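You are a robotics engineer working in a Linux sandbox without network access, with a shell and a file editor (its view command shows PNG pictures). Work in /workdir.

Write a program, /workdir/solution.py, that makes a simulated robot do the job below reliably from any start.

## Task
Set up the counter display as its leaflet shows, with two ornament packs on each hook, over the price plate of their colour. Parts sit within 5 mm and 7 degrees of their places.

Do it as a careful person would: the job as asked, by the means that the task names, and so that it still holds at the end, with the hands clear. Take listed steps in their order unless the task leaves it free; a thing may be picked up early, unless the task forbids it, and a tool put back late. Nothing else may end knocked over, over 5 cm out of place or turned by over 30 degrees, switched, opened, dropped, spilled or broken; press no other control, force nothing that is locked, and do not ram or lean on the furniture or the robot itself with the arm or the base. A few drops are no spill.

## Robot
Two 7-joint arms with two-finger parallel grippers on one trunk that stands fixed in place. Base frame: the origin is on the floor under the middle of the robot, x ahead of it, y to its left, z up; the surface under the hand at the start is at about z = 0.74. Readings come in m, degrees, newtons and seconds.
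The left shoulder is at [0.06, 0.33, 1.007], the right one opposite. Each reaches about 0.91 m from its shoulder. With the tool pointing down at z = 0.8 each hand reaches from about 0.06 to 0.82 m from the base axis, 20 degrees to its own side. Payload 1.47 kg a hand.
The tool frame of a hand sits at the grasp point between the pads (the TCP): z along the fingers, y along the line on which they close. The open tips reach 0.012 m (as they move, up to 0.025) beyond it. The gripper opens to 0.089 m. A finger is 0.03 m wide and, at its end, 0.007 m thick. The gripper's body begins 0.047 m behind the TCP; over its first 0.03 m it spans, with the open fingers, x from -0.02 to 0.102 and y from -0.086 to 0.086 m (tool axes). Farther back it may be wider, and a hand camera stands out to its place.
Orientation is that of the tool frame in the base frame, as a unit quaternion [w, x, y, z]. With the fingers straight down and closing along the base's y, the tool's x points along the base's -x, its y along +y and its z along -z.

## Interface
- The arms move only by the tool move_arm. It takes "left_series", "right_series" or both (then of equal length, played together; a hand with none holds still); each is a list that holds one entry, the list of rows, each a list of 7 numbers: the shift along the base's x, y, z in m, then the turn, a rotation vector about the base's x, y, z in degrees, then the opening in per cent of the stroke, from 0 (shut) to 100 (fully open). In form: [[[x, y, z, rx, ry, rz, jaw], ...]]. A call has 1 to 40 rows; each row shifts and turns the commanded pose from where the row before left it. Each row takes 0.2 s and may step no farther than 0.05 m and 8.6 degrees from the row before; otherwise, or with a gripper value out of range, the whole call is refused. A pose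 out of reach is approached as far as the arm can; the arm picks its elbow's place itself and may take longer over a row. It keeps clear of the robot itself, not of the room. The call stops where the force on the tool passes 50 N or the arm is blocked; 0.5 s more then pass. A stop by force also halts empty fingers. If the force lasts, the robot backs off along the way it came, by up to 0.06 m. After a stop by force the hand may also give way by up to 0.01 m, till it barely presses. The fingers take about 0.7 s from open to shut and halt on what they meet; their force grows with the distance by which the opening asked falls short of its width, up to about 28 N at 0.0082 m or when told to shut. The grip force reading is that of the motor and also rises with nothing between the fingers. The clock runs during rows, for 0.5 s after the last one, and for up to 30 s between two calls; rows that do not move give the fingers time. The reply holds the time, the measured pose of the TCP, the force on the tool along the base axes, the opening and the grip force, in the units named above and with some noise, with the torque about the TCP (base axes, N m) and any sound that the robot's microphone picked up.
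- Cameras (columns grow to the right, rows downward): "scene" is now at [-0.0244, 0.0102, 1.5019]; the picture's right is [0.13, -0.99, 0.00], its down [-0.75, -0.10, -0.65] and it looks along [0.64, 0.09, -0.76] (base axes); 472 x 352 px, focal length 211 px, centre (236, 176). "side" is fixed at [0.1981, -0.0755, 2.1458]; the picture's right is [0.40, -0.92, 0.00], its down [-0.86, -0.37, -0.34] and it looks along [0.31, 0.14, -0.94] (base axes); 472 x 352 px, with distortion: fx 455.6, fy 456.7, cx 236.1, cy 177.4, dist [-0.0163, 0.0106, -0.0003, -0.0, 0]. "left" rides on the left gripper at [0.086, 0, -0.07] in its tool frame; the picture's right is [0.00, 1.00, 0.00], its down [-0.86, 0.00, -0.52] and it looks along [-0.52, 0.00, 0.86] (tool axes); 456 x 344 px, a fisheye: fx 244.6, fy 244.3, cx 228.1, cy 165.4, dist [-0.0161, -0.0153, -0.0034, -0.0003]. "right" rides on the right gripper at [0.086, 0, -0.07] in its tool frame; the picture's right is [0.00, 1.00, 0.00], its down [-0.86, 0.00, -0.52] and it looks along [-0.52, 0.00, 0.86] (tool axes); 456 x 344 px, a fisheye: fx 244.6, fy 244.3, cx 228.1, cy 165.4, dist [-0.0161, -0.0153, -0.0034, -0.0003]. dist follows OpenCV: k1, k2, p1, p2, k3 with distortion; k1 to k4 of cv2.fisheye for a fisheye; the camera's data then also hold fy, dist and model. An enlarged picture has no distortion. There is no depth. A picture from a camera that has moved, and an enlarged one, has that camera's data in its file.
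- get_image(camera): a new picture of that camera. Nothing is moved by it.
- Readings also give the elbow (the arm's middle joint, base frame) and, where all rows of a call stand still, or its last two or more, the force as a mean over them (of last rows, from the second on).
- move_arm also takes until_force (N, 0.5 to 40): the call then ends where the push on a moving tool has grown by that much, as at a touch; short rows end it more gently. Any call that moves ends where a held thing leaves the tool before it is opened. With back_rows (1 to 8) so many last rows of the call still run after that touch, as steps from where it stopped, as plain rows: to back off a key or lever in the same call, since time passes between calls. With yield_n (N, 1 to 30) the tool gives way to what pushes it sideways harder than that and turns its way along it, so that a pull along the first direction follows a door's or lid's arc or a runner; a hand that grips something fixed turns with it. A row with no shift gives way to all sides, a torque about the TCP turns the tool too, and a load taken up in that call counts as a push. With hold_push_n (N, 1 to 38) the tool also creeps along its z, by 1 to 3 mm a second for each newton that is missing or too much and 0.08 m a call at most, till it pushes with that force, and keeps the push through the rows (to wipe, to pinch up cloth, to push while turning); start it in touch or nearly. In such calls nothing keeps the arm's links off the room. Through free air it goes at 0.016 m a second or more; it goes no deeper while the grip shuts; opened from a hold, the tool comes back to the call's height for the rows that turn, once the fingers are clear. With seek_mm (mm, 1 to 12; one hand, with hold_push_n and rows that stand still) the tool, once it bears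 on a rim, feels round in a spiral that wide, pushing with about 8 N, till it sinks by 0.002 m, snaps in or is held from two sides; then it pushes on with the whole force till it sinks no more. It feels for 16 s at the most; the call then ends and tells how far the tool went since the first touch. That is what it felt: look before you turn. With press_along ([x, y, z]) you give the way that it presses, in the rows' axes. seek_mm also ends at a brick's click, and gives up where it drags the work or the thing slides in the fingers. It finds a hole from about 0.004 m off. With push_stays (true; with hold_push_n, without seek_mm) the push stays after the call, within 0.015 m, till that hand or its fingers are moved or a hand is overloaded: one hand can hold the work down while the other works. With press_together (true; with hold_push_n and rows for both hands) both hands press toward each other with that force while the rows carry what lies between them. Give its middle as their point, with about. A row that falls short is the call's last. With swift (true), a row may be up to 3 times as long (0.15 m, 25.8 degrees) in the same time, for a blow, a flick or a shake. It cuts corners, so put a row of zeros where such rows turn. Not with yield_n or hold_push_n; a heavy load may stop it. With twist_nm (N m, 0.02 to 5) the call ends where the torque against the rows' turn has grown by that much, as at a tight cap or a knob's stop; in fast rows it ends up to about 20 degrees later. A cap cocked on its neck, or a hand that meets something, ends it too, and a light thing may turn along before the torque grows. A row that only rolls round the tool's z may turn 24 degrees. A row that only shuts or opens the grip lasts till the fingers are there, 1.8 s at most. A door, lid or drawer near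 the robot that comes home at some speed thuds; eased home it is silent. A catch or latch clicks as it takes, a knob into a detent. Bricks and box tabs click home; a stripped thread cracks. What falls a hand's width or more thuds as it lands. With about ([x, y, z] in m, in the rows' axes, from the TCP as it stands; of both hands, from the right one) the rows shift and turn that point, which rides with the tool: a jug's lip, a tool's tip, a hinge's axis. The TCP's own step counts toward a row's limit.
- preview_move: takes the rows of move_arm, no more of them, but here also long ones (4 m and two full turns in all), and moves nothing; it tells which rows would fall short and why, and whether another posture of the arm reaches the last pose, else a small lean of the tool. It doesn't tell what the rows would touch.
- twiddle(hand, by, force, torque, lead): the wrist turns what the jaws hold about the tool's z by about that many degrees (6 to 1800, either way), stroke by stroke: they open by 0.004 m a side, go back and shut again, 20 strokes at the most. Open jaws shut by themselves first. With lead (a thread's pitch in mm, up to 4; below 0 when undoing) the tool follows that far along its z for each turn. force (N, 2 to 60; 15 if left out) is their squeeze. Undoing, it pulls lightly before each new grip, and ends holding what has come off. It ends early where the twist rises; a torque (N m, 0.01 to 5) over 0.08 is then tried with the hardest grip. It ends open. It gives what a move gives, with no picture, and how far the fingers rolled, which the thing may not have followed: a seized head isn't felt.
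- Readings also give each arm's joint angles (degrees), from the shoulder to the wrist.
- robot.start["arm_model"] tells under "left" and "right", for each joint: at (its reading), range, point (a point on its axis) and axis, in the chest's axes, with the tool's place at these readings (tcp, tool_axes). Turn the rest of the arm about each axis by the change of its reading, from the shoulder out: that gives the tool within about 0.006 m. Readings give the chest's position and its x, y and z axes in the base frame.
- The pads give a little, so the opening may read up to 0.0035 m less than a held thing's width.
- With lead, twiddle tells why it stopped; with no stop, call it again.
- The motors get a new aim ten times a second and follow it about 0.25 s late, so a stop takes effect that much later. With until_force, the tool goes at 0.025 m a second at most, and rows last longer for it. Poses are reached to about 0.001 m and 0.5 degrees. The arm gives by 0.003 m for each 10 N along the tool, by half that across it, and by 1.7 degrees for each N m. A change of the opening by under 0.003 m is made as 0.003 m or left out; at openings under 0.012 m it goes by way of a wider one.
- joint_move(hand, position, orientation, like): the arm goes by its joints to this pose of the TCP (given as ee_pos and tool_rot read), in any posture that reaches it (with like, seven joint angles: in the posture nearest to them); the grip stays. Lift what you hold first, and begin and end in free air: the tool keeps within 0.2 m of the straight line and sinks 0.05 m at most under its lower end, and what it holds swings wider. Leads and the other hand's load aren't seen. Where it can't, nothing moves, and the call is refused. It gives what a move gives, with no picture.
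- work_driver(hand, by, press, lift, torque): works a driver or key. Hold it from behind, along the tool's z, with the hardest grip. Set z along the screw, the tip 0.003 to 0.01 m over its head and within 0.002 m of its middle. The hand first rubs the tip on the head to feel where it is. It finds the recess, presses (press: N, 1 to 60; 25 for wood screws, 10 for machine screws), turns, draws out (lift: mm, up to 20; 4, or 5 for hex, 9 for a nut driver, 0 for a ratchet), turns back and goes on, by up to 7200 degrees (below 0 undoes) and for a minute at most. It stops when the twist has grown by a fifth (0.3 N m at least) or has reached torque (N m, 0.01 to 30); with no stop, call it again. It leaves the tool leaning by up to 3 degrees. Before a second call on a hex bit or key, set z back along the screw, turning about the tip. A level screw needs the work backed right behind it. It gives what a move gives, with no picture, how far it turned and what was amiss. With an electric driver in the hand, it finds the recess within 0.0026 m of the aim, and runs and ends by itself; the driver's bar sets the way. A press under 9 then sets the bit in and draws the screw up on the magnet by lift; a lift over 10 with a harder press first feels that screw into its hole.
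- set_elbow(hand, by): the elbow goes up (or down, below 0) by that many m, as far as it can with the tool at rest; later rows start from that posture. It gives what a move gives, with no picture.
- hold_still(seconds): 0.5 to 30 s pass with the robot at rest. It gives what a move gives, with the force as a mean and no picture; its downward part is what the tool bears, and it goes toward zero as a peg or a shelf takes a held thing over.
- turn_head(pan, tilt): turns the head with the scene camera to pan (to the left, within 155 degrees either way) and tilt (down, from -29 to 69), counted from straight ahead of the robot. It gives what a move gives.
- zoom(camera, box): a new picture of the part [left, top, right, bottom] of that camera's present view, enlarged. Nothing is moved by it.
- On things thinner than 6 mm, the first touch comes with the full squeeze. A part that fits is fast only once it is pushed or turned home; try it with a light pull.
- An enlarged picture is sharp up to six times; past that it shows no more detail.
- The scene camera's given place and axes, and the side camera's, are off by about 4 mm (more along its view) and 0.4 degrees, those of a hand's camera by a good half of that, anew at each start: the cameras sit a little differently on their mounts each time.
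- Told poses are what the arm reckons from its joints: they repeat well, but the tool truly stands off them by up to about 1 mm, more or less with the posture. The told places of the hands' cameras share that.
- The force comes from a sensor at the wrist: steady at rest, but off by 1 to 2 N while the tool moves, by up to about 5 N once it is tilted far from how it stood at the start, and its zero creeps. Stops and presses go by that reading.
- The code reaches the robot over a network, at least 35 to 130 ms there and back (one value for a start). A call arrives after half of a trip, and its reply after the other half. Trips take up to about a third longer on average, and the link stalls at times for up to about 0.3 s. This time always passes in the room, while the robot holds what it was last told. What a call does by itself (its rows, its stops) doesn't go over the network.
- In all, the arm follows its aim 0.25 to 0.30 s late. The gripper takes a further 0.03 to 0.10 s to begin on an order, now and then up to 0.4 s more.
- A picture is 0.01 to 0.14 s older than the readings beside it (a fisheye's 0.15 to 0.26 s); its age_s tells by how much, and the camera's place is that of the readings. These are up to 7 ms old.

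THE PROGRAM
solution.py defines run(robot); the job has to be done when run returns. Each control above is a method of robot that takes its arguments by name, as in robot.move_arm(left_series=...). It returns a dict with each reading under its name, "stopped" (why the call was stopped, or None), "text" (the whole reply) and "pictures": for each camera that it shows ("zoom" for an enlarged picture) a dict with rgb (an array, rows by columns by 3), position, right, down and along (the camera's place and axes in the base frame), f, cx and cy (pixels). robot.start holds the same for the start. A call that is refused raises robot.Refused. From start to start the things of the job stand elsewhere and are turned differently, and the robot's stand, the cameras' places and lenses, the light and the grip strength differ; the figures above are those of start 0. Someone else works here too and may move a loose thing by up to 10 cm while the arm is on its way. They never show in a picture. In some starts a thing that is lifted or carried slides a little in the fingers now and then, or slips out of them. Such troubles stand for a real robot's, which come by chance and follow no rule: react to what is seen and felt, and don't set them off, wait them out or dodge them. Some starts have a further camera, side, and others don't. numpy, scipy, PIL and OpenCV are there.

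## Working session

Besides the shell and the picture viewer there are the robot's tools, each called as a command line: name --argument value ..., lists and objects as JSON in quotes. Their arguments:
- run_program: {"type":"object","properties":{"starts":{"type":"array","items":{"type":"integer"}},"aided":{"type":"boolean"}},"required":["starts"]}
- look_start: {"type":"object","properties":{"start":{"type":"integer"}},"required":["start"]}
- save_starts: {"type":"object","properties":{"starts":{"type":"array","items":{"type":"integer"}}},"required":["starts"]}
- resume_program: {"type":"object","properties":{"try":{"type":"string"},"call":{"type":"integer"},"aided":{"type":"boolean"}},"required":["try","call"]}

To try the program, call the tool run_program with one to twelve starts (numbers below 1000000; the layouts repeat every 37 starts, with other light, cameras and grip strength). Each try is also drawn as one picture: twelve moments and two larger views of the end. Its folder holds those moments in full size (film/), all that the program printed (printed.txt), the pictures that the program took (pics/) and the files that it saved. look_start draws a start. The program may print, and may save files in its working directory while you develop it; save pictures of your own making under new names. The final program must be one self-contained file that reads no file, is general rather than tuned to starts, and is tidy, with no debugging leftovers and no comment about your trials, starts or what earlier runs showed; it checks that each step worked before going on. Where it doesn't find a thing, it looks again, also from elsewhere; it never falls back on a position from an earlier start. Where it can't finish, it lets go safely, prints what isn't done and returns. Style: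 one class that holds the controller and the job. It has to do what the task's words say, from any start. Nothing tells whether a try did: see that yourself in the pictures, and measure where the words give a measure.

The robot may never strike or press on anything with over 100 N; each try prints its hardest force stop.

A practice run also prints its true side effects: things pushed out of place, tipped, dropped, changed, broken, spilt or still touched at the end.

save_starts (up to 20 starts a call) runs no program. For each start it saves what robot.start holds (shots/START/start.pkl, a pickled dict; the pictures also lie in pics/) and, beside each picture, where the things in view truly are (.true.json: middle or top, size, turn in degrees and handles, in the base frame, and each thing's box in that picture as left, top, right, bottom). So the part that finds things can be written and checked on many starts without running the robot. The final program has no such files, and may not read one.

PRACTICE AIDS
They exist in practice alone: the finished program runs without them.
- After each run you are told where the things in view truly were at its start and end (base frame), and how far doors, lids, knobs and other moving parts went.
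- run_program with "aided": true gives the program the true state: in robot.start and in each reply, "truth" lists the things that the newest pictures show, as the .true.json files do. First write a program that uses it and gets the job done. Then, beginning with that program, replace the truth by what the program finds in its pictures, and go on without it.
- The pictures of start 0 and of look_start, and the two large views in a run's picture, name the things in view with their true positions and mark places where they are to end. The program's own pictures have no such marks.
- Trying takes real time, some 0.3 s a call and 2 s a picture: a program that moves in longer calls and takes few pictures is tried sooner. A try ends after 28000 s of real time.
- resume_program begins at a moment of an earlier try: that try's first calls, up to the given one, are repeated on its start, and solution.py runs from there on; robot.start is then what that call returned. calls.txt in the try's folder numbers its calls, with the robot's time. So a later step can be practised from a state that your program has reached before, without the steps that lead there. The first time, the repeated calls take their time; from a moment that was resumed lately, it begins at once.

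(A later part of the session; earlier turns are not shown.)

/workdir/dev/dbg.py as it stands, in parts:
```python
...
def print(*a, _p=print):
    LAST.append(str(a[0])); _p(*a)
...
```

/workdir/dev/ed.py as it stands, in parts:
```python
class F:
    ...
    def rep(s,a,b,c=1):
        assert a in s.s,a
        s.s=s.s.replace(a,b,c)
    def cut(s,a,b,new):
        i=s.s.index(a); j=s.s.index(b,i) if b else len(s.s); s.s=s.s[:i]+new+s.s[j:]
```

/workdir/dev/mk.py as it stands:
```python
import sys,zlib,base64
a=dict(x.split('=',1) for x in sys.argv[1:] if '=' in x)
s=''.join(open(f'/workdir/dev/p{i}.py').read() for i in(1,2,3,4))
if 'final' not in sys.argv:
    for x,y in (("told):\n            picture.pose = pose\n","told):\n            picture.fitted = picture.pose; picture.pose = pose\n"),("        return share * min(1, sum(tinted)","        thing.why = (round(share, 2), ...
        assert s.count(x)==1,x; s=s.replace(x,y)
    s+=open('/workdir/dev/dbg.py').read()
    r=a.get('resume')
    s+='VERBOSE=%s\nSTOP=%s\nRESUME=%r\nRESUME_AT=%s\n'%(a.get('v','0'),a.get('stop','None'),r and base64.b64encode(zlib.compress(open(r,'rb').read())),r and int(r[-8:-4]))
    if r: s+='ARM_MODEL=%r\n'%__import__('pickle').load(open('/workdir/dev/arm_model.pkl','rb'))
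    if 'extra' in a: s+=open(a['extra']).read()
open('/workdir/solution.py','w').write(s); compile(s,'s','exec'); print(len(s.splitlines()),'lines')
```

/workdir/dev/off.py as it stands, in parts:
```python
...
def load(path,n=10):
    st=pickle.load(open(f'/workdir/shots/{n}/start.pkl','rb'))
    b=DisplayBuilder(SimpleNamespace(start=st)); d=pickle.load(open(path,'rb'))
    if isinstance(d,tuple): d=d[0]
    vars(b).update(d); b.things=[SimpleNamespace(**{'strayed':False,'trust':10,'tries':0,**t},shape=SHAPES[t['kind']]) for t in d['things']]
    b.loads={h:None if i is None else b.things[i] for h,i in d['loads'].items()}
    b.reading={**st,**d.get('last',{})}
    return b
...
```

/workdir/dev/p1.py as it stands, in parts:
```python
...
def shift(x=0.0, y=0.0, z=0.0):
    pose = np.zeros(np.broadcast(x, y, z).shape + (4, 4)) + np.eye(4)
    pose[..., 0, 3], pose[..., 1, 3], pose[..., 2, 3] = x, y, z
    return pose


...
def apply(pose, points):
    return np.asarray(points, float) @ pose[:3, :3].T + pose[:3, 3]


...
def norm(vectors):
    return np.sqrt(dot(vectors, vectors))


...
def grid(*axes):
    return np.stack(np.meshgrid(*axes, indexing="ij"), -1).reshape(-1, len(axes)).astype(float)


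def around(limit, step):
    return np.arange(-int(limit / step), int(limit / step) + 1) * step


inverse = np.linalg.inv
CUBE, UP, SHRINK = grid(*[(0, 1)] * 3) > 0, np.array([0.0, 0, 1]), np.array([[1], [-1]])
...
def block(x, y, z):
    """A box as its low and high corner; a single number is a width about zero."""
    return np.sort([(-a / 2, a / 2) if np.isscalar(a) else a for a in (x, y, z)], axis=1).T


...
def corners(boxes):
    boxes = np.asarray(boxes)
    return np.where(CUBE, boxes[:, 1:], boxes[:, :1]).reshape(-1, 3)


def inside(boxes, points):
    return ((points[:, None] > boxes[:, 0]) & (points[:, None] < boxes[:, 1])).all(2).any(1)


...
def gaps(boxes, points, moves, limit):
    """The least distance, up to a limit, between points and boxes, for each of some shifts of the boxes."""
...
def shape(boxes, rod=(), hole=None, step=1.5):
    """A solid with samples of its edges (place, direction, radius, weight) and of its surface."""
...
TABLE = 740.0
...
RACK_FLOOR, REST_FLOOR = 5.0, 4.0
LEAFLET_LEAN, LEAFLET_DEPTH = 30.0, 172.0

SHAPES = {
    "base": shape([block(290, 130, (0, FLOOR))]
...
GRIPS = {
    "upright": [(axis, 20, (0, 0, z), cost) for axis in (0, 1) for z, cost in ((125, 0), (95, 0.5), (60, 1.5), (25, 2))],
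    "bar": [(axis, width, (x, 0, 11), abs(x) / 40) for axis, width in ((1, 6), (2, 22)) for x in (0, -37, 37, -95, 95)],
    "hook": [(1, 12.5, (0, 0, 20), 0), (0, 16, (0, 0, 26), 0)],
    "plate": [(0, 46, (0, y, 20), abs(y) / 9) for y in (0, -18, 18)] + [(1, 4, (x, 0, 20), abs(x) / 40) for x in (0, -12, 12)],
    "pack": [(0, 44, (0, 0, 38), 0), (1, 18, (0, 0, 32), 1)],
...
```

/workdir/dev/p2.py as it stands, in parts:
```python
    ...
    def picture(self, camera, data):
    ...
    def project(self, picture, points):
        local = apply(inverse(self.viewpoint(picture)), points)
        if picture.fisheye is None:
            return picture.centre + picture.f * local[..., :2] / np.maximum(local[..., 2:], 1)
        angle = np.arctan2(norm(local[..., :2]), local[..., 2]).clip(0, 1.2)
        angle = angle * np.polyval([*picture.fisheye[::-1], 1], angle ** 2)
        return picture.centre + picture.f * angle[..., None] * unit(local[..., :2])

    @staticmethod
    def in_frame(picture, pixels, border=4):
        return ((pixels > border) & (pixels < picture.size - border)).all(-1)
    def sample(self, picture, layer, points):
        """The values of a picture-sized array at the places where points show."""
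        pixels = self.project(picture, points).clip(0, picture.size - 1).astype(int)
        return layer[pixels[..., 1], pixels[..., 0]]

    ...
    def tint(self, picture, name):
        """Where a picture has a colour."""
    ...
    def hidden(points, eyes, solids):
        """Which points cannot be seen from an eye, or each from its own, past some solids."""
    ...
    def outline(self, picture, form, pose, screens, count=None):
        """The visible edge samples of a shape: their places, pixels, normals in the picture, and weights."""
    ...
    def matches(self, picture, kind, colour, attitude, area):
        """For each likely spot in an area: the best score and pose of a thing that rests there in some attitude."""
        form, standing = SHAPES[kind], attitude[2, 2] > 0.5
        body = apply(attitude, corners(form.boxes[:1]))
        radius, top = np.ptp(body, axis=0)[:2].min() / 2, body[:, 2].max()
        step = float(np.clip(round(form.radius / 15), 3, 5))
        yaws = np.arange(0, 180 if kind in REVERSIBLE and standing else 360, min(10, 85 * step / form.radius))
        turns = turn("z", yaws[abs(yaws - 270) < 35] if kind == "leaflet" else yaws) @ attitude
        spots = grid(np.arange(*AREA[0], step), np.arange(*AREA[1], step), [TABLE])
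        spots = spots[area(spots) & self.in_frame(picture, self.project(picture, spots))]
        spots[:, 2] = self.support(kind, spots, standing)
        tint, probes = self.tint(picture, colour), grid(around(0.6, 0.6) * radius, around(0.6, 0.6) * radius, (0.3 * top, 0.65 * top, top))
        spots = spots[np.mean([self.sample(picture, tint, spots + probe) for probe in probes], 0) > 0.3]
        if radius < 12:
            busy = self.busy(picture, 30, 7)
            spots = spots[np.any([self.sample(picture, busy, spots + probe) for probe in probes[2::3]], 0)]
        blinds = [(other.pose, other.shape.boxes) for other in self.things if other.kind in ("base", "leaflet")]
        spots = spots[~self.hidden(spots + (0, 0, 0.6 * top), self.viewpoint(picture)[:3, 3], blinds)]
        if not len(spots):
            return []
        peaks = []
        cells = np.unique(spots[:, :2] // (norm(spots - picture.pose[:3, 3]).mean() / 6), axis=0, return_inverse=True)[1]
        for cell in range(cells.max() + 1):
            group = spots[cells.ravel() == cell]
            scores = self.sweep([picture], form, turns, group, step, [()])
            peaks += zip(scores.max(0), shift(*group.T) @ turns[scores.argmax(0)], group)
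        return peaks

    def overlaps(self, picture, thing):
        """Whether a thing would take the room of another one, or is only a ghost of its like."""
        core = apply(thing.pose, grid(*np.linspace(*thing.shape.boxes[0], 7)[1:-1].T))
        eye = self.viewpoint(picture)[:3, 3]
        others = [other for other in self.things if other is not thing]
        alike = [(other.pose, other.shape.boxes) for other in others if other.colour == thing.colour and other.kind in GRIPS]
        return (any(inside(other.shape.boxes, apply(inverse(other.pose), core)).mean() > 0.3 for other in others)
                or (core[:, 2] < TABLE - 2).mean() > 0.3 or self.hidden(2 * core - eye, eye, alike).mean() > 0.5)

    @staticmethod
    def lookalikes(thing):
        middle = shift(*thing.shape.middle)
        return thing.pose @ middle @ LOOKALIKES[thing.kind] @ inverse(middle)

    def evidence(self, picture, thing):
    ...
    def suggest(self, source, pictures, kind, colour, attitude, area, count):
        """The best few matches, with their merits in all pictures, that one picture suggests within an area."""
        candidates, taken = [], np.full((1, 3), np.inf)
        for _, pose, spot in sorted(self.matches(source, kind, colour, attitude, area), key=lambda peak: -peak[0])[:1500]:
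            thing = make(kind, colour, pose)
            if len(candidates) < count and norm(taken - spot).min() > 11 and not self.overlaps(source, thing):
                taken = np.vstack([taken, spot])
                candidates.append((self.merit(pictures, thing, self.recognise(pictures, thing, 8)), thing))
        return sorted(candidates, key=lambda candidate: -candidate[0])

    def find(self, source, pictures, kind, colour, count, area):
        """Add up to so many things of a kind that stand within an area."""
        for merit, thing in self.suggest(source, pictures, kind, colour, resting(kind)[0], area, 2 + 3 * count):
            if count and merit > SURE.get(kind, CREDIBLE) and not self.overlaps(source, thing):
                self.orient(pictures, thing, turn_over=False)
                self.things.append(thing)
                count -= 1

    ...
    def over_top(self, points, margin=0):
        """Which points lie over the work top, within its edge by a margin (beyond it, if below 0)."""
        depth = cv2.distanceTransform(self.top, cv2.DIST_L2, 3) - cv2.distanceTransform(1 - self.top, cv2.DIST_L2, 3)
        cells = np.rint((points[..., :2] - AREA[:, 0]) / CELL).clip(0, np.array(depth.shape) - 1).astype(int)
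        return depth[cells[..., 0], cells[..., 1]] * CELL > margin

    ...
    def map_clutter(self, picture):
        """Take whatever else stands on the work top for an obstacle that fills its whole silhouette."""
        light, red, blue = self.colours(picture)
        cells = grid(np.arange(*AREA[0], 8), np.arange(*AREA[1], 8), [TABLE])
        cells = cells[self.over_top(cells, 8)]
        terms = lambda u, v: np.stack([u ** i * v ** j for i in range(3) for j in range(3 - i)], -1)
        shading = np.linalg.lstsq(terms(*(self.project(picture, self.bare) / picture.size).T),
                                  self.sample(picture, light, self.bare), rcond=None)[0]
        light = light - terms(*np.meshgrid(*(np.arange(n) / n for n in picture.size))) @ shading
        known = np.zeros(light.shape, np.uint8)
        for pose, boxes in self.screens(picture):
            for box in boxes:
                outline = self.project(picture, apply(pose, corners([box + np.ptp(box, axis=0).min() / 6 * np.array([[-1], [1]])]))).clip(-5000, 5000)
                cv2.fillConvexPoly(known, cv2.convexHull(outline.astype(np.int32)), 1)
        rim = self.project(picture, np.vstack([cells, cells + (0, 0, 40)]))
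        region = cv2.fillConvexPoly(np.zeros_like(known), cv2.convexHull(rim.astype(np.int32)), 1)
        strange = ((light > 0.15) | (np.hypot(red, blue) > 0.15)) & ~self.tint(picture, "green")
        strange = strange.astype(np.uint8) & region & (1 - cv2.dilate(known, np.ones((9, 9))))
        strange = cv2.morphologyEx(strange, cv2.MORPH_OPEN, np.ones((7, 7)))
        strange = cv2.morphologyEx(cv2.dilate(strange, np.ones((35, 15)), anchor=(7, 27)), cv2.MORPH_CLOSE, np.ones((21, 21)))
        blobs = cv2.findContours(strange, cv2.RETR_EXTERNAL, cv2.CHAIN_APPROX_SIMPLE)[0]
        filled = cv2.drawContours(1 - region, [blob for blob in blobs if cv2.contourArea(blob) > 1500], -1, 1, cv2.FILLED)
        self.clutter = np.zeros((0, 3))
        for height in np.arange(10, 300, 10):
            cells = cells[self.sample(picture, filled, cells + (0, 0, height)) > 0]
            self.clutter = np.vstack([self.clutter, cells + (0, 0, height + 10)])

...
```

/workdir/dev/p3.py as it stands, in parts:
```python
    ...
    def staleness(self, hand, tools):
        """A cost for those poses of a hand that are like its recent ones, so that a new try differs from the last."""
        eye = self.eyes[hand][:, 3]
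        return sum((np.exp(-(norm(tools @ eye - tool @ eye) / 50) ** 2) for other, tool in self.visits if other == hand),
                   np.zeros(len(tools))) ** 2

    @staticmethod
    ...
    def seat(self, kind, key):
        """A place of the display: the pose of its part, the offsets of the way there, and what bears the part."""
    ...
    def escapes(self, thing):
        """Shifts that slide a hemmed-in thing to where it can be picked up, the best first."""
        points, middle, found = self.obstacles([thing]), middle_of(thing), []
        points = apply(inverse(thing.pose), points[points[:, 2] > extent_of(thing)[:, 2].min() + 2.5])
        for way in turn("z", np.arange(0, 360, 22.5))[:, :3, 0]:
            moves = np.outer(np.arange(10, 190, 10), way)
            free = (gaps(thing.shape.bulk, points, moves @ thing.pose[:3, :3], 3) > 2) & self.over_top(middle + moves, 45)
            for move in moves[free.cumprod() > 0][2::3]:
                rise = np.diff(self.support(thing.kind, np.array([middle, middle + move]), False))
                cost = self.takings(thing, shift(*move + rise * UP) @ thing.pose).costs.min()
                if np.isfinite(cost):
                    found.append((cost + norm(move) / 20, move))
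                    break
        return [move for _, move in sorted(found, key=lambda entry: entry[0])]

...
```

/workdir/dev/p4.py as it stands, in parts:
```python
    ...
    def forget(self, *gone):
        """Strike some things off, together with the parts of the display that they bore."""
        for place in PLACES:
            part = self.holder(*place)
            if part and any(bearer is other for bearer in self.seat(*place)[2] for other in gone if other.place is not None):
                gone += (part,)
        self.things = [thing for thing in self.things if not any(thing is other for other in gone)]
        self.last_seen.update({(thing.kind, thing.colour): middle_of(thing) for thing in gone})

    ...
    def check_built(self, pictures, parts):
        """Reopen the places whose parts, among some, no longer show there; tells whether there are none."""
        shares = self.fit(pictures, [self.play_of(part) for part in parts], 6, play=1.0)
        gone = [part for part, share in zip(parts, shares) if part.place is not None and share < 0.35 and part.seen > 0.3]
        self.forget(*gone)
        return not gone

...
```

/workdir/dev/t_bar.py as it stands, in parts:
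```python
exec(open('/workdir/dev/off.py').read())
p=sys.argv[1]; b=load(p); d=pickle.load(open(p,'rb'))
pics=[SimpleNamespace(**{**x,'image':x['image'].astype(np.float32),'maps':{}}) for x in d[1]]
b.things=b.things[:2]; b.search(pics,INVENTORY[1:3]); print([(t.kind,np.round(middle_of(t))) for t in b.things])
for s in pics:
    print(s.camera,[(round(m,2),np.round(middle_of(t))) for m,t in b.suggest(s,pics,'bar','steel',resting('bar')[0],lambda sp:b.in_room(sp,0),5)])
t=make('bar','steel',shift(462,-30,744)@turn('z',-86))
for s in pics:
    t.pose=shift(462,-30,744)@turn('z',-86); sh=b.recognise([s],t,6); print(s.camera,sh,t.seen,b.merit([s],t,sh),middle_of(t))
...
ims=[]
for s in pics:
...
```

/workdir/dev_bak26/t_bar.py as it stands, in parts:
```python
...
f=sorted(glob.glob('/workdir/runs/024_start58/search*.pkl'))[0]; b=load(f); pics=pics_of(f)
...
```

View /workdir/v/a.png

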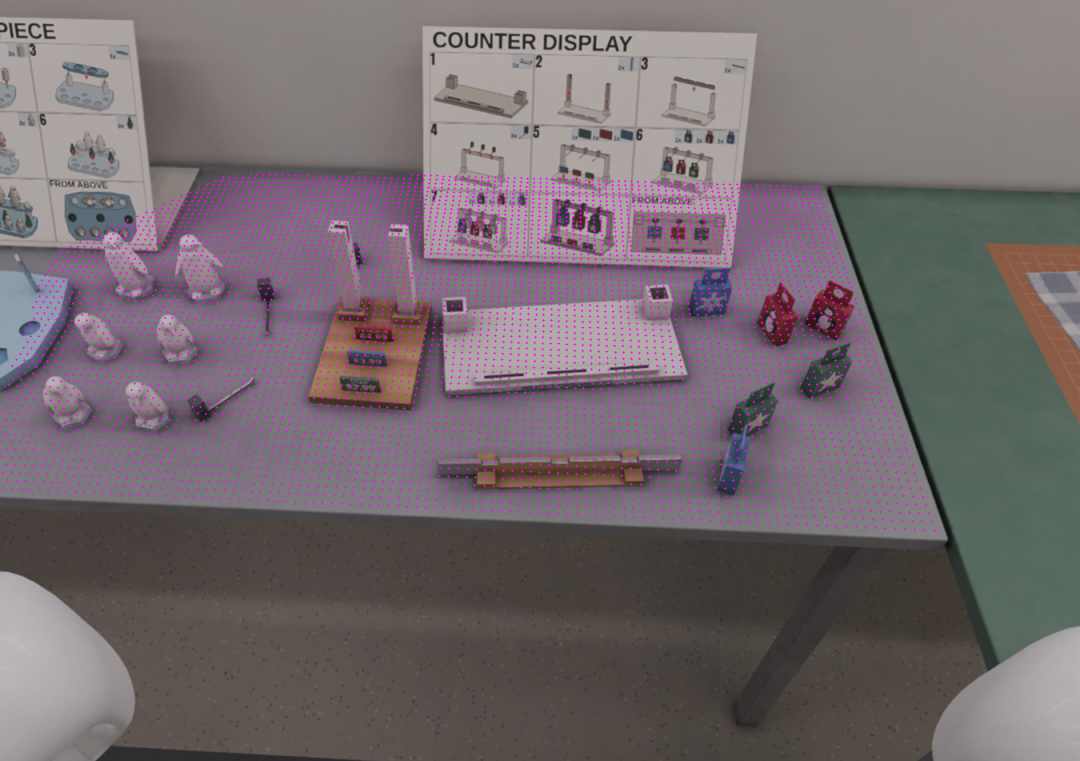

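```bash
cd /workdir/dev; cat > e7.py <<'E'
from ed import F
with F('p1.py') as f:
    f.rep('''LEAFLET_LEAN, LEAFLET_DEPTH = 30.0, 172.0
''','''LEAFLET_LEAN, LEAFLET_DEPTH = 30.0, 172.0
LEAFLET_STAND = np.array([block(420, (0, 150), (-90, 297))])
''')
    f.rep('''    "upright": [(axis, 20, (0, 0, z), cost) for axis in (0, 1) for z, cost in ((125, 0), (95, 0.5), (60, 1.5), (25, 2))],''',
          '''    "upright": [(axis, 20, (0, 0, z), (125 - z) / 55) for axis in (0, 1) for z in (125, 95, 60, 25)],''')
    f.rep('''    "plate": [(0, 46, (0, y, 20), abs(y) / 9) for y in (0, -18, 18)] + [(1, 4, (x, 0, 20), abs(x) / 40) for x in (0, -12, 12)],''',
          '''    "plate": ([(0, 46, (0, y, 20), abs(y) / 9) for y in (0, -18, 18)]
              + [(1, 4, (x, 0, 20), abs(x) / 40) for x in (0, -12, 12)]),''')
with F('p2.py') as f:
    f.rep('''        tint, probes = self.tint(picture, colour), grid(around(0.6, 0.6) * radius, around(0.6, 0.6) * radius, (0.3 * top, 0.65 * top, top))
''','''        tint, probes = self.tint(picture, colour), grid((-0.6, 0, 0.6), (-0.6, 0, 0.6), (0.3, 0.65, 1))
        probes *= radius, radius, top
''')
    f.rep('''        peaks = []
        cells = np.unique(spots[:, :2] // (norm(spots - picture.pose[:3, 3]).mean() / 6), axis=0, return_inverse=True)[1]
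''','''        peaks, size = [], norm(spots - picture.pose[:3, 3]).mean() / 6
        cells = np.unique(spots[:, :2] // size, axis=0, return_inverse=True)[1]
''')
    f.cut('''        alike = [(other.pose''','''    @staticmethod
    def lookalikes''','''        alike = [(other.pose, other.shape.boxes) for other in others
                 if other.colour == thing.colour and other.kind in GRIPS]
        for other in others:
            boxes, limit = (LEAFLET_STAND, 0.15) if other.kind == "leaflet" else (other.shape.boxes, 0.3)
            if inside(boxes, apply(inverse(other.pose), core)).mean() > limit:
                return True
        return (core[:, 2] < TABLE - 2).mean() > 0.3 or self.hidden(2 * core - eye, eye, alike).mean() > 0.5

''')
    f.rep('''        for _, pose, spot in sorted(self.matches(source, kind, colour, attitude, area), key=lambda peak: -peak[0])[:1500]:
''','''        peaks = self.matches(source, kind, colour, attitude, area)
        for _, pose, spot in sorted(peaks, key=lambda peak: -peak[0])[:1500]:
''')
    f.rep("area, 2 + 3 * count)","area, 4 + 3 * count)")
    f.cut('''        terms = lambda''','''        known = np.zeros(light.shape''','''
        def terms(u, v):
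            return np.stack([u ** i * v ** j for i in range(3) for j in range(3 - i)], -1)

        shading = np.linalg.lstsq(terms(*(self.project(picture, self.bare) / picture.size).T),
                                  self.sample(picture, light, self.bare), rcond=None)[0]
        light = light - terms(*np.meshgrid(*(np.arange(n) / n for n in picture.size))) @ shading
''')
    f.rep('''                outline = self.project(picture, apply(pose, corners([box + np.ptp(box, axis=0).min() / 6 * np.array([[-1], [1]])]))).clip(-5000, 5000)
                cv2.fillConvexPoly(known, cv2.convexHull(outline.astype(np.int32)), 1)
''','''                outline = self.project(picture, apply(pose, corners([box - np.ptp(box, axis=0).min() / 6 * SHRINK])))
                cv2.fillConvexPoly(known, cv2.convexHull(outline.clip(-5000, 5000).astype(np.int32)), 1)
''')
    f.rep('''        strange = cv2.morphologyEx(cv2.dilate(strange, np.ones((35, 15)), anchor=(7, 27)), cv2.MORPH_CLOSE, np.ones((21, 21)))
        blobs = cv2.findContours(strange, cv2.RETR_EXTERNAL, cv2.CHAIN_APPROX_SIMPLE)[0]
        filled = cv2.drawContours(1 - region, [blob for blob in blobs if cv2.contourArea(blob) > 1500], -1, 1, cv2.FILLED)
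''','''        strange = cv2.dilate(strange, np.ones((35, 15)), anchor=(7, 27))
        strange = cv2.morphologyEx(strange, cv2.MORPH_CLOSE, np.ones((21, 21)))
        blobs = cv2.findContours(strange, cv2.RETR_EXTERNAL, cv2.CHAIN_APPROX_SIMPLE)[0]
        blobs = [blob for blob in blobs if cv2.contourArea(blob) > 1500]
        filled = cv2.drawContours(1 - region, blobs, -1, 1, cv2.FILLED)
''')
with F('p3.py') as f:
    f.rep('''        eye = self.eyes[hand][:, 3]
        return sum((np.exp(-(norm(tools @ eye - tool @ eye) / 50) ** 2) for other, tool in self.visits if other == hand),
                   np.zeros(len(tools))) ** 2
''','''        recent = np.reshape([tool for other, tool in self.visits if other == hand], (-1, 1, 4, 4))
        return np.exp(-(norm((tools - recent) @ self.eyes[hand][:, 3]) / 50) ** 2).sum(0) ** 2
''')
    f.rep('''            free = (gaps(thing.shape.bulk, points, moves @ thing.pose[:3, :3], 3) > 2) & self.over_top(middle + moves, 45)
''','''            free = gaps(thing.shape.bulk, points, moves @ thing.pose[:3, :3], 3) > 2
            free &= self.over_top(middle + moves, 45)
''')
with F('p4.py') as f:
    f.rep('''            if part and any(bearer is other for bearer in self.seat(*place)[2] for other in gone if other.place is not None):
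''','''            bearers = self.seat(*place)[2] if part else []
            if any(bearer is other and other.place is not None for bearer, other in product(bearers, gone)):
''')
    f.rep('''        gone = [part for part, share in zip(parts, shares) if part.place is not None and share < 0.35 and part.seen > 0.3]
''','''        gone = [part for part, share in zip(parts, shares)
                if part.place is not None and share < 0.35 and part.seen > 0.3]
''')
E
python3 e7.py; cd ..; python3 dev/t_bar.py runs/027_start126/search0079.pkl | head -2 | cut -c1-250; cd dev; python3 mk.py; awk 'length>120{print FILENAME":"FNR": "$0}' p?.py; python3 - <<'E'
exec(open('/workdir/dev/off.py').read())
b=load('/workdir/runs/027_start128/'+sorted(f for f in os.listdir('/workdir/runs/027_start128') if f.startswith('state'))[3]); b.visits=[]
T=np.array([np.eye(4),shift(30)]); print(b.staleness('left',T)); b.visits=[('left',np.eye(4)),('right',np.eye(4)),('left',np.eye(4))]; print(b.staleness('left',T))
E
```

```text
[('leaflet', array([1035.,  -32.,  869.])), ('base', array([644., -31., 763.])), ('rack', array([622., 199., 752.])), ('rest', array([462., -31., 745.]))]
scene [(np.float64(0.79), array([462., -31., 755.])), (np.float64(0.3), array([700., 157., 764.])), (np.float64(0.28), array([926., -42., 751.])), (np.float64(0.22), array([925., 166., 751.])), (np.float64(0.19), array([878.,  15., 751.]))]
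2216 lines
[0. 0.]
[4.   1.95]
```

run_program --starts '[136,137,138,139,140,141,142,143]'

```text
start 136: the program ran to its end; ended at 2158 s after 910 calls; force stops 0; side effects: stand hook on the floor; picture: runs/028_start136/film.png
truly, at the start (base frame, m): display base middle [0.632, 0.029, 0.763], turned -109.0 degrees; slotted upright middle [0.722, 0.332, 0.82], turned -89.0 degrees; slotted upright middle [0.724, 0.262, 0.82], turned 91.0 degrees; notched crossbar middle [0.441, -0.027, 0.755], turned -90.0 degrees; bar hook middle [0.822, 0.268, 0.755], turned 105.0 degrees; snowflake ornament pack middle [0.53, -0.175, 0.778], turned 94.0 degrees; snowflake ornament pack middle [0.599, -0.286, 0.778], turned 111.0 degrees; price plate middle [0.638, 0.295, 0.76], turned -89.0 degrees; bar hook middle [0.464, 0.221, 0.755], turned 171.0 degrees; penguin ornament pack middle [0.664, -0.215, 0.778], turned -20.0 degrees; penguin ornament pack middle [0.528, -0.307, 0.778], turned -103.0 degrees; price plate middle [0.678, 0.296, 0.76], turned -89.0 degrees; bar hook middle [0.676, 0.395, 0.755], turned 77.0 degrees; star ornament pack middle [0.475, -0.271, 0.778], turned -99.0 degrees; star ornament pack middle [0.727, -0.321, 0.778], turned -54.0 degrees; price plate middle [0.598, 0.295, 0.76], turned -89.0 degrees
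truly, at the end (base frame, m): display base middle [0.632, 0.029, 0.763], turned -109.0 degrees; slotted upright middle [0.711, 0.137, 0.827], turned -109.0 degrees; slotted upright middle [0.629, -0.105, 0.827], turned 71.0 degrees; notched crossbar middle [0.67, 0.016, 0.893], turned 71.0 degrees; bar hook middle [0.637, 0.027, 0.898], turned -109.0 degrees; snowflake ornament pack middle [0.53, -0.175, 0.778], turned 94.0 degrees; snowflake ornament pack middle [0.599, -0.286, 0.778], turned 111.0 degrees; price plate middle [0.638, 0.295, 0.76], turned -89.0 degrees; bar hook middle [0.464, 0.148, 0.005], turned 117.0 degrees; penguin ornament pack middle [0.664, -0.215, 0.778], turned -20.0 degrees; penguin ornament pack middle [0.528, -0.307, 0.778], turned -103.0 degrees; price plate middle [0.678, 0.296, 0.76], turned -89.0 degrees; bar hook middle [0.661, 0.098, 0.898], turned -109.0 degrees; star ornament pack middle [0.475, -0.271, 0.778], turned -99.0 degrees; star ornament pack middle [0.727, -0.321, 0.778], turned -54.0 degrees; price plate middle [0.598, 0.295, 0.76], turned -89.0 degrees
Setback: the hook slipped out of the right hand.
Setback: no hook is found.
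Setback: no hook is found.
Setback: no hook is found.
Setback: the hook could not be brought to its place from where it was.
Setback: no hook is found.
END #910 pics 356 t2158 cpu1430 real3558

start 137: the program ran to its end; ended at 1263 s after 764 calls; force stops 0; side effects: none; picture: runs/028_start137/film.png
truly, at the start (base frame, m): display base middle [0.529, -0.096, 0.763], turned -89.0 degrees; slotted upright middle [0.636, 0.202, 0.82], turned -82.0 degrees; slotted upright middle [0.647, 0.132, 0.82], turned 98.0 degrees; notched crossbar middle [0.397, -0.085, 0.755], turned -94.0 degrees; bar hook middle [0.445, 0.114, 0.755], turned -42.0 degrees; snowflake ornament pack middle [0.406, -0.263, 0.778], turned -118.0 degrees; snowflake ornament pack middle [0.643, -0.164, 0.778], turned 102.0 degrees; price plate middle [0.557, 0.155, 0.76], turned -82.0 degrees; bar hook middle [0.399, 0.232, 0.755], turned 107.0 degrees; penguin ornament pack middle [0.413, -0.354, 0.778], turned 178.0 degrees; penguin ornament pack middle [0.577, -0.296, 0.778], turned -83.0 degrees; price plate middle [0.597, 0.161, 0.76], turned -82.0 degrees; bar hook middle [0.338, 0.068, 0.755], turned 8.0 degrees; star ornament pack middle [0.683, -0.402, 0.778], turned 27.0 degrees; star ornament pack middle [0.529, -0.359, 0.778], turned 119.0 degrees; price plate middle [0.518, 0.149, 0.76], turned -82.0 degrees
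truly, at the end (base frame, m): display base middle [0.529, -0.096, 0.763], turned -89.0 degrees; slotted upright middle [0.566, 0.032, 0.827], turned -89.0 degrees; slotted upright middle [0.571, -0.224, 0.827], turned 91.0 degrees; notched crossbar middle [0.567, -0.096, 0.893], turned 91.0 degrees; bar hook middle [0.533, -0.097, 0.896], turned -89.0 degrees; snowflake ornament pack middle [0.515, -0.022, 0.851], turned -88.0 degrees; snowflake ornament pack middle [0.535, -0.021, 0.853], turned -88.0 degrees; price plate middle [0.473, -0.023, 0.767], turned -88.0 degrees; bar hook middle [0.531, -0.021, 0.896], turned -89.0 degrees; penguin ornament pack middle [0.539, -0.097, 0.853], turned -90.0 degrees; penguin ornament pack middle [0.518, -0.098, 0.852], turned 91.0 degrees; price plate middle [0.474, -0.097, 0.767], turned -89.0 degrees; bar hook middle [0.534, -0.171, 0.896], turned -89.0 degrees; star ornament pack middle [0.539, -0.171, 0.853], turned -89.0 degrees; star ornament pack middle [0.519, -0.171, 0.851], turned 91.0 degrees; price plate middle [0.476, -0.173, 0.767], turned -89.0 degrees
The display is set up.
END #764 pics 237 t1263 cpu309 real2063

start 138: the program ran to its end; ended at 1387 s after 761 calls; force stops 0; side effects: none; picture: runs/028_start138/film.png
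truly, at the start (base frame, m): display base middle [0.602, -0.06, 0.763], turned -96.0 degrees; slotted upright middle [0.722, 0.235, 0.82], turned -82.0 degrees; slotted upright middle [0.731, 0.166, 0.82], turned 98.0 degrees; notched crossbar middle [0.479, -0.003, 0.755], turned -92.0 degrees; bar hook middle [0.494, 0.282, 0.755], turned -174.0 degrees; snowflake ornament pack middle [0.751, -0.178, 0.778], turned -178.0 degrees; snowflake ornament pack middle [0.463, -0.269, 0.778], turned 52.0 degrees; price plate middle [0.642, 0.189, 0.76], turned -82.0 degrees; bar hook middle [0.814, 0.224, 0.755], turned 159.0 degrees; penguin ornament pack middle [0.658, -0.318, 0.778], turned -169.0 degrees; penguin ornament pack middle [0.655, -0.397, 0.778], turned 109.0 degrees; price plate middle [0.682, 0.194, 0.76], turned -82.0 degrees; bar hook middle [0.406, 0.063, 0.755], turned -166.0 degrees; star ornament pack middle [0.733, -0.048, 0.778], turned 80.0 degrees; star ornament pack middle [0.515, -0.372, 0.778], turned 48.0 degrees; price plate middle [0.603, 0.184, 0.76], turned -82.0 degrees
truly, at the end (base frame, m): display base middle [0.602, -0.06, 0.763], turned -96.0 degrees; slotted upright middle [0.654, 0.064, 0.827], turned -96.0 degrees; slotted upright middle [0.628, -0.191, 0.827], turned 84.0 degrees; notched crossbar middle [0.64, -0.064, 0.893], turned 84.0 degrees; bar hook middle [0.613, 0.013, 0.896], turned -96.0 degrees; snowflake ornament pack middle [0.598, 0.015, 0.852], turned 84.0 degrees; snowflake ornament pack middle [0.621, 0.013, 0.853], turned -96.0 degrees; price plate middle [0.555, 0.02, 0.767], turned -96.0 degrees; bar hook middle [0.598, -0.135, 0.896], turned -96.0 degrees; penguin ornament pack middle [0.611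, -0.062, 0.853], turned -96.0 degrees; penguin ornament pack middle [0.592, -0.06, 0.852], turned 85.0 degrees; price plate middle [0.547, -0.054, 0.767], turned -96.0 degrees; bar hook middle [0.606, -0.061, 0.896], turned -96.0 degrees; star ornament pack middle [0.583, -0.133, 0.852], turned -96.0 degrees; star ornament pack middle [0.604, -0.136, 0.853], turned 84.0 degrees; price plate middle [0.54, -0.129, 0.767], turned -96.0 degrees
Setback: the right hand missed the hook.
Setback: the pack slipped out of the right hand.
The display is set up.
END #761 pics 251 t1386 cpu368 real2137

start 139: the program ran to its end; ended at 1240 s after 752 calls; force stops 0; side effects: none; picture: runs/028_start139/film.png
truly, at the start (base frame, m): display base middle [0.608, -0.069, 0.763], turned -85.0 degrees; slotted upright middle [0.629, 0.224, 0.82], turned -89.0 degrees; slotted upright middle [0.63, 0.154, 0.82], turned 91.0 degrees; notched crossbar middle [0.455, -0.14, 0.755], turned -94.0 degrees; bar hook middle [0.589, 0.318, 0.755], turned 97.0 degrees; snowflake ornament pack middle [0.621, -0.383, 0.778], turned -110.0 degrees; snowflake ornament pack middle [0.392, -0.22, 0.778], turned -126.0 degrees; price plate middle [0.544, 0.188, 0.76], turned -89.0 degrees; bar hook middle [0.412, 0.074, 0.755], turned 163.0 degrees; penguin ornament pack middle [0.689, -0.285, 0.778], turned 44.0 degrees; penguin ornament pack middle [0.483, -0.336, 0.778], turned 76.0 degrees; price plate middle [0.584, 0.188, 0.76], turned -89.0 degrees; bar hook middle [0.426, 0.18, 0.755], turned -138.0 degrees; star ornament pack middle [0.747, -0.427, 0.778], turned -127.0 degrees; star ornament pack middle [0.431, -0.365, 0.778], turned 104.0 degrees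; price plate middle [0.504, 0.187, 0.76], turned -89.0 degrees
truly, at the end (base frame, m): display base middle [0.608, -0.069, 0.763], turned -85.0 degrees; slotted upright middle [0.658, -0.193, 0.827], turned 95.0 degrees; slotted upright middle [0.636, 0.062, 0.827], turned -85.0 degrees; notched crossbar middle [0.647, -0.065, 0.893], turned -85.0 degrees; bar hook middle [0.619, -0.143, 0.896], turned -85.0 degrees; snowflake ornament pack middle [0.591, 0.006, 0.852], turned -85.0 degrees; snowflake ornament pack middle [0.612, 0.007, 0.853], turned 95.0 degrees; price plate middle [0.546, 0.001, 0.767], turned 95.0 degrees; bar hook middle [0.606, 0.007, 0.896], turned -85.0 degrees; penguin ornament pack middle [0.619, -0.067, 0.853], turned -85.0 degrees; penguin ornament pack middle [0.598, -0.069, 0.852], turned -85.0 degrees; price plate middle [0.553, -0.073, 0.767], turned 95.0 degrees; bar hook middle [0.612, -0.067, 0.896], turned -85.0 degrees; star ornament pack middle [0.623, -0.143, 0.853], turned -85.0 degrees; star ornament pack middle [0.604, -0.144, 0.852], turned 96.0 degrees; price plate middle [0.559, -0.148, 0.767], turned -85.0 degrees
Setback: the bar sits askew.
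The display is set up.
END #752 pics 250 t1240 cpu319 real2005

start 140: the program ran to its end; ended at 1239 s after 741 calls; force stops 0; side effects: none; picture: runs/028_start140/film.png
truly, at the start (base frame, m): display base middle [0.654, 0.005, 0.763], turned -86.0 degrees; slotted upright middle [0.724, 0.294, 0.82], turned -89.0 degrees; slotted upright middle [0.725, 0.224, 0.82], turned 91.0 degrees; notched crossbar middle [0.506, 0.036, 0.755], turned -82.0 degrees; bar hook middle [0.518, 0.404, 0.755], turned -141.0 degrees; snowflake ornament pack middle [0.552, -0.28, 0.778], turned -121.0 degrees; snowflake ornament pack middle [0.713, -0.329, 0.778], turned 76.0 degrees; price plate middle [0.639, 0.257, 0.76], turned -89.0 degrees; bar hook middle [0.605, 0.41, 0.755], turned -140.0 degrees; penguin ornament pack middle [0.492, -0.338, 0.778], turned -62.0 degrees; penguin ornament pack middle [0.444, -0.106, 0.778], turned -84.0 degrees; price plate middle [0.679, 0.258, 0.76], turned -89.0 degrees; bar hook middle [0.422, 0.124, 0.755], turned -26.0 degrees; star ornament pack middle [0.526, -0.166, 0.778], turned 165.0 degrees; star ornament pack middle [0.735, -0.25, 0.778], turned 159.0 degrees; price plate middle [0.599, 0.256, 0.76], turned -89.0 degrees
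truly, at the end (base frame, m): display base middle [0.654, 0.005, 0.763], turned -86.0 degrees; slotted upright middle [0.702, -0.12, 0.827], turned 94.0 degrees; slotted upright middle [0.684, 0.135, 0.827], turned -86.0 degrees; notched crossbar middle [0.692, 0.007, 0.893], turned 94.0 degrees; bar hook middle [0.658, 0.006, 0.896], turned -86.0 degrees; snowflake ornament pack middle [0.66, 0.08, 0.853], turned 95.0 degrees; snowflake ornament pack middle [0.639, 0.078, 0.852], turned 94.0 degrees; price plate middle [0.594, 0.075, 0.767], turned 93.0 degrees; bar hook middle [0.663, -0.07, 0.896], turned -86.0 degrees; penguin ornament pack middle [0.644, 0.005, 0.852], turned -86.0 degrees; penguin ornament pack middle [0.665, 0.006, 0.853], turned 93.0 degrees; price plate middle [0.6, 0.0, 0.767], turned -86.0 degrees; bar hook middle [0.653, 0.079, 0.896], turned -86.0 degrees; star ornament pack middle [0.648, -0.072, 0.852], turned 94.0 degrees; star ornament pack middle [0.669, -0.07, 0.853], turned -85.0 degrees; price plate middle [0.605, -0.074, 0.767], turned -86.0 degrees
The display is set up.
END #741 pics 228 t1239 cpu349 real2033

start 141: the program ran to its end; ended at 1440 s after 818 calls; force stops 0; side effects: none; picture: runs/028_start141/film.png
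truly, at the start (base frame, m): display base middle [0.575, -0.06, 0.763], turned -95.0 degrees; slotted upright middle [0.558, 0.238, 0.82], turned -97.0 degrees; slotted upright middle [0.55, 0.169, 0.82], turned 83.0 degrees; notched crossbar middle [0.387, -0.088, 0.755], turned -82.0 degrees; bar hook middle [0.437, 0.083, 0.755], turned -104.0 degrees; snowflake ornament pack middle [0.325, -0.287, 0.778], turned 18.0 degrees; snowflake ornament pack middle [0.449, -0.141, 0.778], turned 75.0 degrees; price plate middle [0.47, 0.214, 0.76], turned -97.0 degrees; bar hook middle [0.731, 0.229, 0.755], turned -44.0 degrees; penguin ornament pack middle [0.516, -0.282, 0.778], turned 88.0 degrees; penguin ornament pack middle [0.411, -0.318, 0.778], turned 60.0 degrees; price plate middle [0.51, 0.209, 0.76], turned -97.0 degrees; bar hook middle [0.34, 0.134, 0.755], turned 101.0 degrees; star ornament pack middle [0.346, -0.436, 0.778], turned -150.0 degrees; star ornament pack middle [0.539, -0.367, 0.778], turned 156.0 degrees; price plate middle [0.43, 0.218, 0.76], turned -97.0 degrees
truly, at the end (base frame, m): display base middle [0.575, -0.06, 0.763], turned -95.0 degrees; slotted upright middle [0.603, -0.191, 0.827], turned 85.0 degrees; slotted upright middle [0.624, 0.064, 0.827], turned -95.0 degrees; notched crossbar middle [0.613, -0.063, 0.893], turned 85.0 degrees; bar hook middle [0.578, -0.061, 0.896], turned -95.0 degrees; snowflake ornament pack middle [0.571, 0.015, 0.851], turned -94.0 degrees; snowflake ornament pack middle [0.59, 0.013, 0.853], turned -95.0 degrees; price plate middle [0.526, 0.02, 0.767], turned 85.0 degrees; bar hook middle [0.572, -0.136, 0.896], turned -95.0 degrees; penguin ornament pack middle [0.586, -0.061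, 0.853], turned -94.0 degrees; penguin ornament pack middle [0.564, -0.059, 0.851], turned 86.0 degrees; price plate middle [0.52, -0.056, 0.767], turned 85.0 degrees; bar hook middle [0.584, 0.014, 0.896], turned -95.0 degrees; star ornament pack middle [0.556, -0.134, 0.851], turned -94.0 degrees; star ornament pack middle [0.579, -0.137, 0.853], turned 86.0 degrees; price plate middle [0.514, -0.131, 0.767], turned -95.0 degrees
Setback: the hook slipped out of the right hand.
The display is set up.
END #818 pics 259 t1440 cpu457 real2393

start 142: the program ran to its end; ended at 1127 s after 692 calls; force stops 0; side effects: none; picture: runs/028_start142/film.png
truly, at the start (base frame, m): display base middle [0.635, 0.01, 0.763], turned -90.0 degrees; slotted upright middle [0.696, 0.3, 0.82], turned -77.0 degrees; slotted upright middle [0.712, 0.231, 0.82], turned 103.0 degrees; notched crossbar middle [0.578, -0.268, 0.751], turned -21.0 degrees; bar hook middle [0.509, 0.197, 0.755], turned -156.0 degrees; snowflake ornament pack middle [0.536, 0.055, 0.778], turned 106.0 degrees; snowflake ornament pack middle [0.825, -0.339, 0.778], turned -125.0 degrees; price plate middle [0.621, 0.246, 0.76], turned -77.0 degrees; bar hook middle [0.422, 0.31, 0.755], turned 164.0 degrees; penguin ornament pack middle [0.48, -0.359, 0.778], turned -24.0 degrees; penguin ornament pack middle [0.751, -0.104, 0.778], turned 20.0 degrees; price plate middle [0.66, 0.255, 0.76], turned -77.0 degrees; bar hook middle [0.506, 0.385, 0.755], turned -55.0 degrees; star ornament pack middle [0.752, -0.289, 0.778], turned -160.0 degrees; star ornament pack middle [0.579, -0.377, 0.778], turned 87.0 degrees; price plate middle [0.582, 0.237, 0.76], turned -77.0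 degrees
truly, at the end (base frame, m): display base middle [0.635, 0.01, 0.763], turned -90.0 degrees; slotted upright middle [0.674, 0.138, 0.827], turned -90.0 degrees; slotted upright middle [0.674, -0.118, 0.827], turned 90.0 degrees; notched crossbar middle [0.673, 0.01, 0.893], turned -90.0 degrees; bar hook middle [0.639, 0.084, 0.896], turned -90.0 degrees; snowflake ornament pack middle [0.645, 0.084, 0.853], turned 90.0 degrees; snowflake ornament pack middle [0.624, 0.085, 0.852], turned -89.0 degrees; price plate middle [0.58, 0.085, 0.767], turned -90.0 degrees; bar hook middle [0.639, 0.01, 0.896], turned -90.0 degrees; penguin ornament pack middle [0.625, 0.01, 0.852], turned 91.0 degrees; penguin ornament pack middle [0.644, 0.01, 0.853], turned -90.0 degrees; price plate middle [0.58, 0.011, 0.767], turned -90.0 degrees; bar hook middle [0.639, -0.065, 0.896], turned -90.0 degrees; star ornament pack middle [0.624, -0.065, 0.852], turned -90.0 degrees; star ornament pack middle [0.645, -0.065, 0.853], turned 91.0 degrees; price plate middle [0.58, -0.065, 0.767], turned -90.0 degrees
solution.py:546: RuntimeWarning: divide by zero encountered in divide
  zoom = scale * picture.f / (local[:, 2] + offsets[:, 2:])
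The display is set up.
END #692 pics 223 t1126 cpu254 real1759

start 143: the program ran to its end; ended at 1131 s after 685 calls; force stops 0; side effects: none; picture: runs/028_start143/film.png
truly, at the start (base frame, m): display base middle [0.618, -0.005, 0.763], turned -86.0 degrees; slotted upright middle [0.698, 0.293, 0.82], turned -77.0 degrees; slotted upright middle [0.714, 0.225, 0.82], turned 103.0 degrees; notched crossbar middle [0.455, -0.057, 0.755], turned -85.0 degrees; bar hook middle [0.422, 0.187, 0.755], turned -146.0 degrees; snowflake ornament pack middle [0.668, -0.283, 0.778], turned 44.0 degrees; snowflake ornament pack middle [0.59, -0.264, 0.778], turned -22.0 degrees; price plate middle [0.623, 0.24, 0.76], turned -77.0 degrees; bar hook middle [0.492, 0.395, 0.755], turned 6.0 degrees; penguin ornament pack middle [0.669, -0.206, 0.778], turned 175.0 degrees; penguin ornament pack middle [0.481, -0.257, 0.778], turned -67.0 degrees; price plate middle [0.662, 0.249, 0.76], turned -77.0 degrees; bar hook middle [0.466, 0.289, 0.755], turned -138.0 degrees; star ornament pack middle [0.737, -0.071, 0.778], turned -88.0 degrees; star ornament pack middle [0.501, -0.328, 0.778], turned -68.0 degrees; price plate middle [0.584, 0.232, 0.76], turned -77.0 degrees
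truly, at the end (base frame, m): display base middle [0.618, -0.005, 0.763], turned -86.0 degrees; slotted upright middle [0.648, 0.125, 0.827], turned -86.0 degrees; slotted upright middle [0.666, -0.13, 0.827], turned 94.0 degrees; notched crossbar middle [0.656, -0.003, 0.893], turned 94.0 degrees; bar hook middle [0.622, -0.006, 0.896], turned -86.0 degrees; snowflake ornament pack middle [0.622, 0.07, 0.853], turned -86.0 degrees; snowflake ornament pack middle [0.602, 0.068, 0.852], turned -86.0 degrees; price plate middle [0.558, 0.066, 0.767], turned -86.0 degrees; bar hook middle [0.627, -0.081, 0.896], turned -86.0 degrees; penguin ornament pack middle [0.626, -0.006, 0.853], turned 94.0 degrees; penguin ornament pack middle [0.607, -0.007, 0.852], turned -86.0 degrees; price plate middle [0.563, -0.009, 0.767], turned -86.0 degrees; bar hook middle [0.616, 0.069, 0.896], turned -86.0 degrees; star ornament pack middle [0.611, -0.082, 0.851], turned -86.0 degrees; star ornament pack middle [0.633, -0.081, 0.853], turned -86.0 degrees; price plate middle [0.569, -0.084, 0.767], turned 94.0 degrees
Setback: the plate slipped out of the left hand.
The display is set up.
END #685 pics 233 t1131 cpu289 real1826
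```

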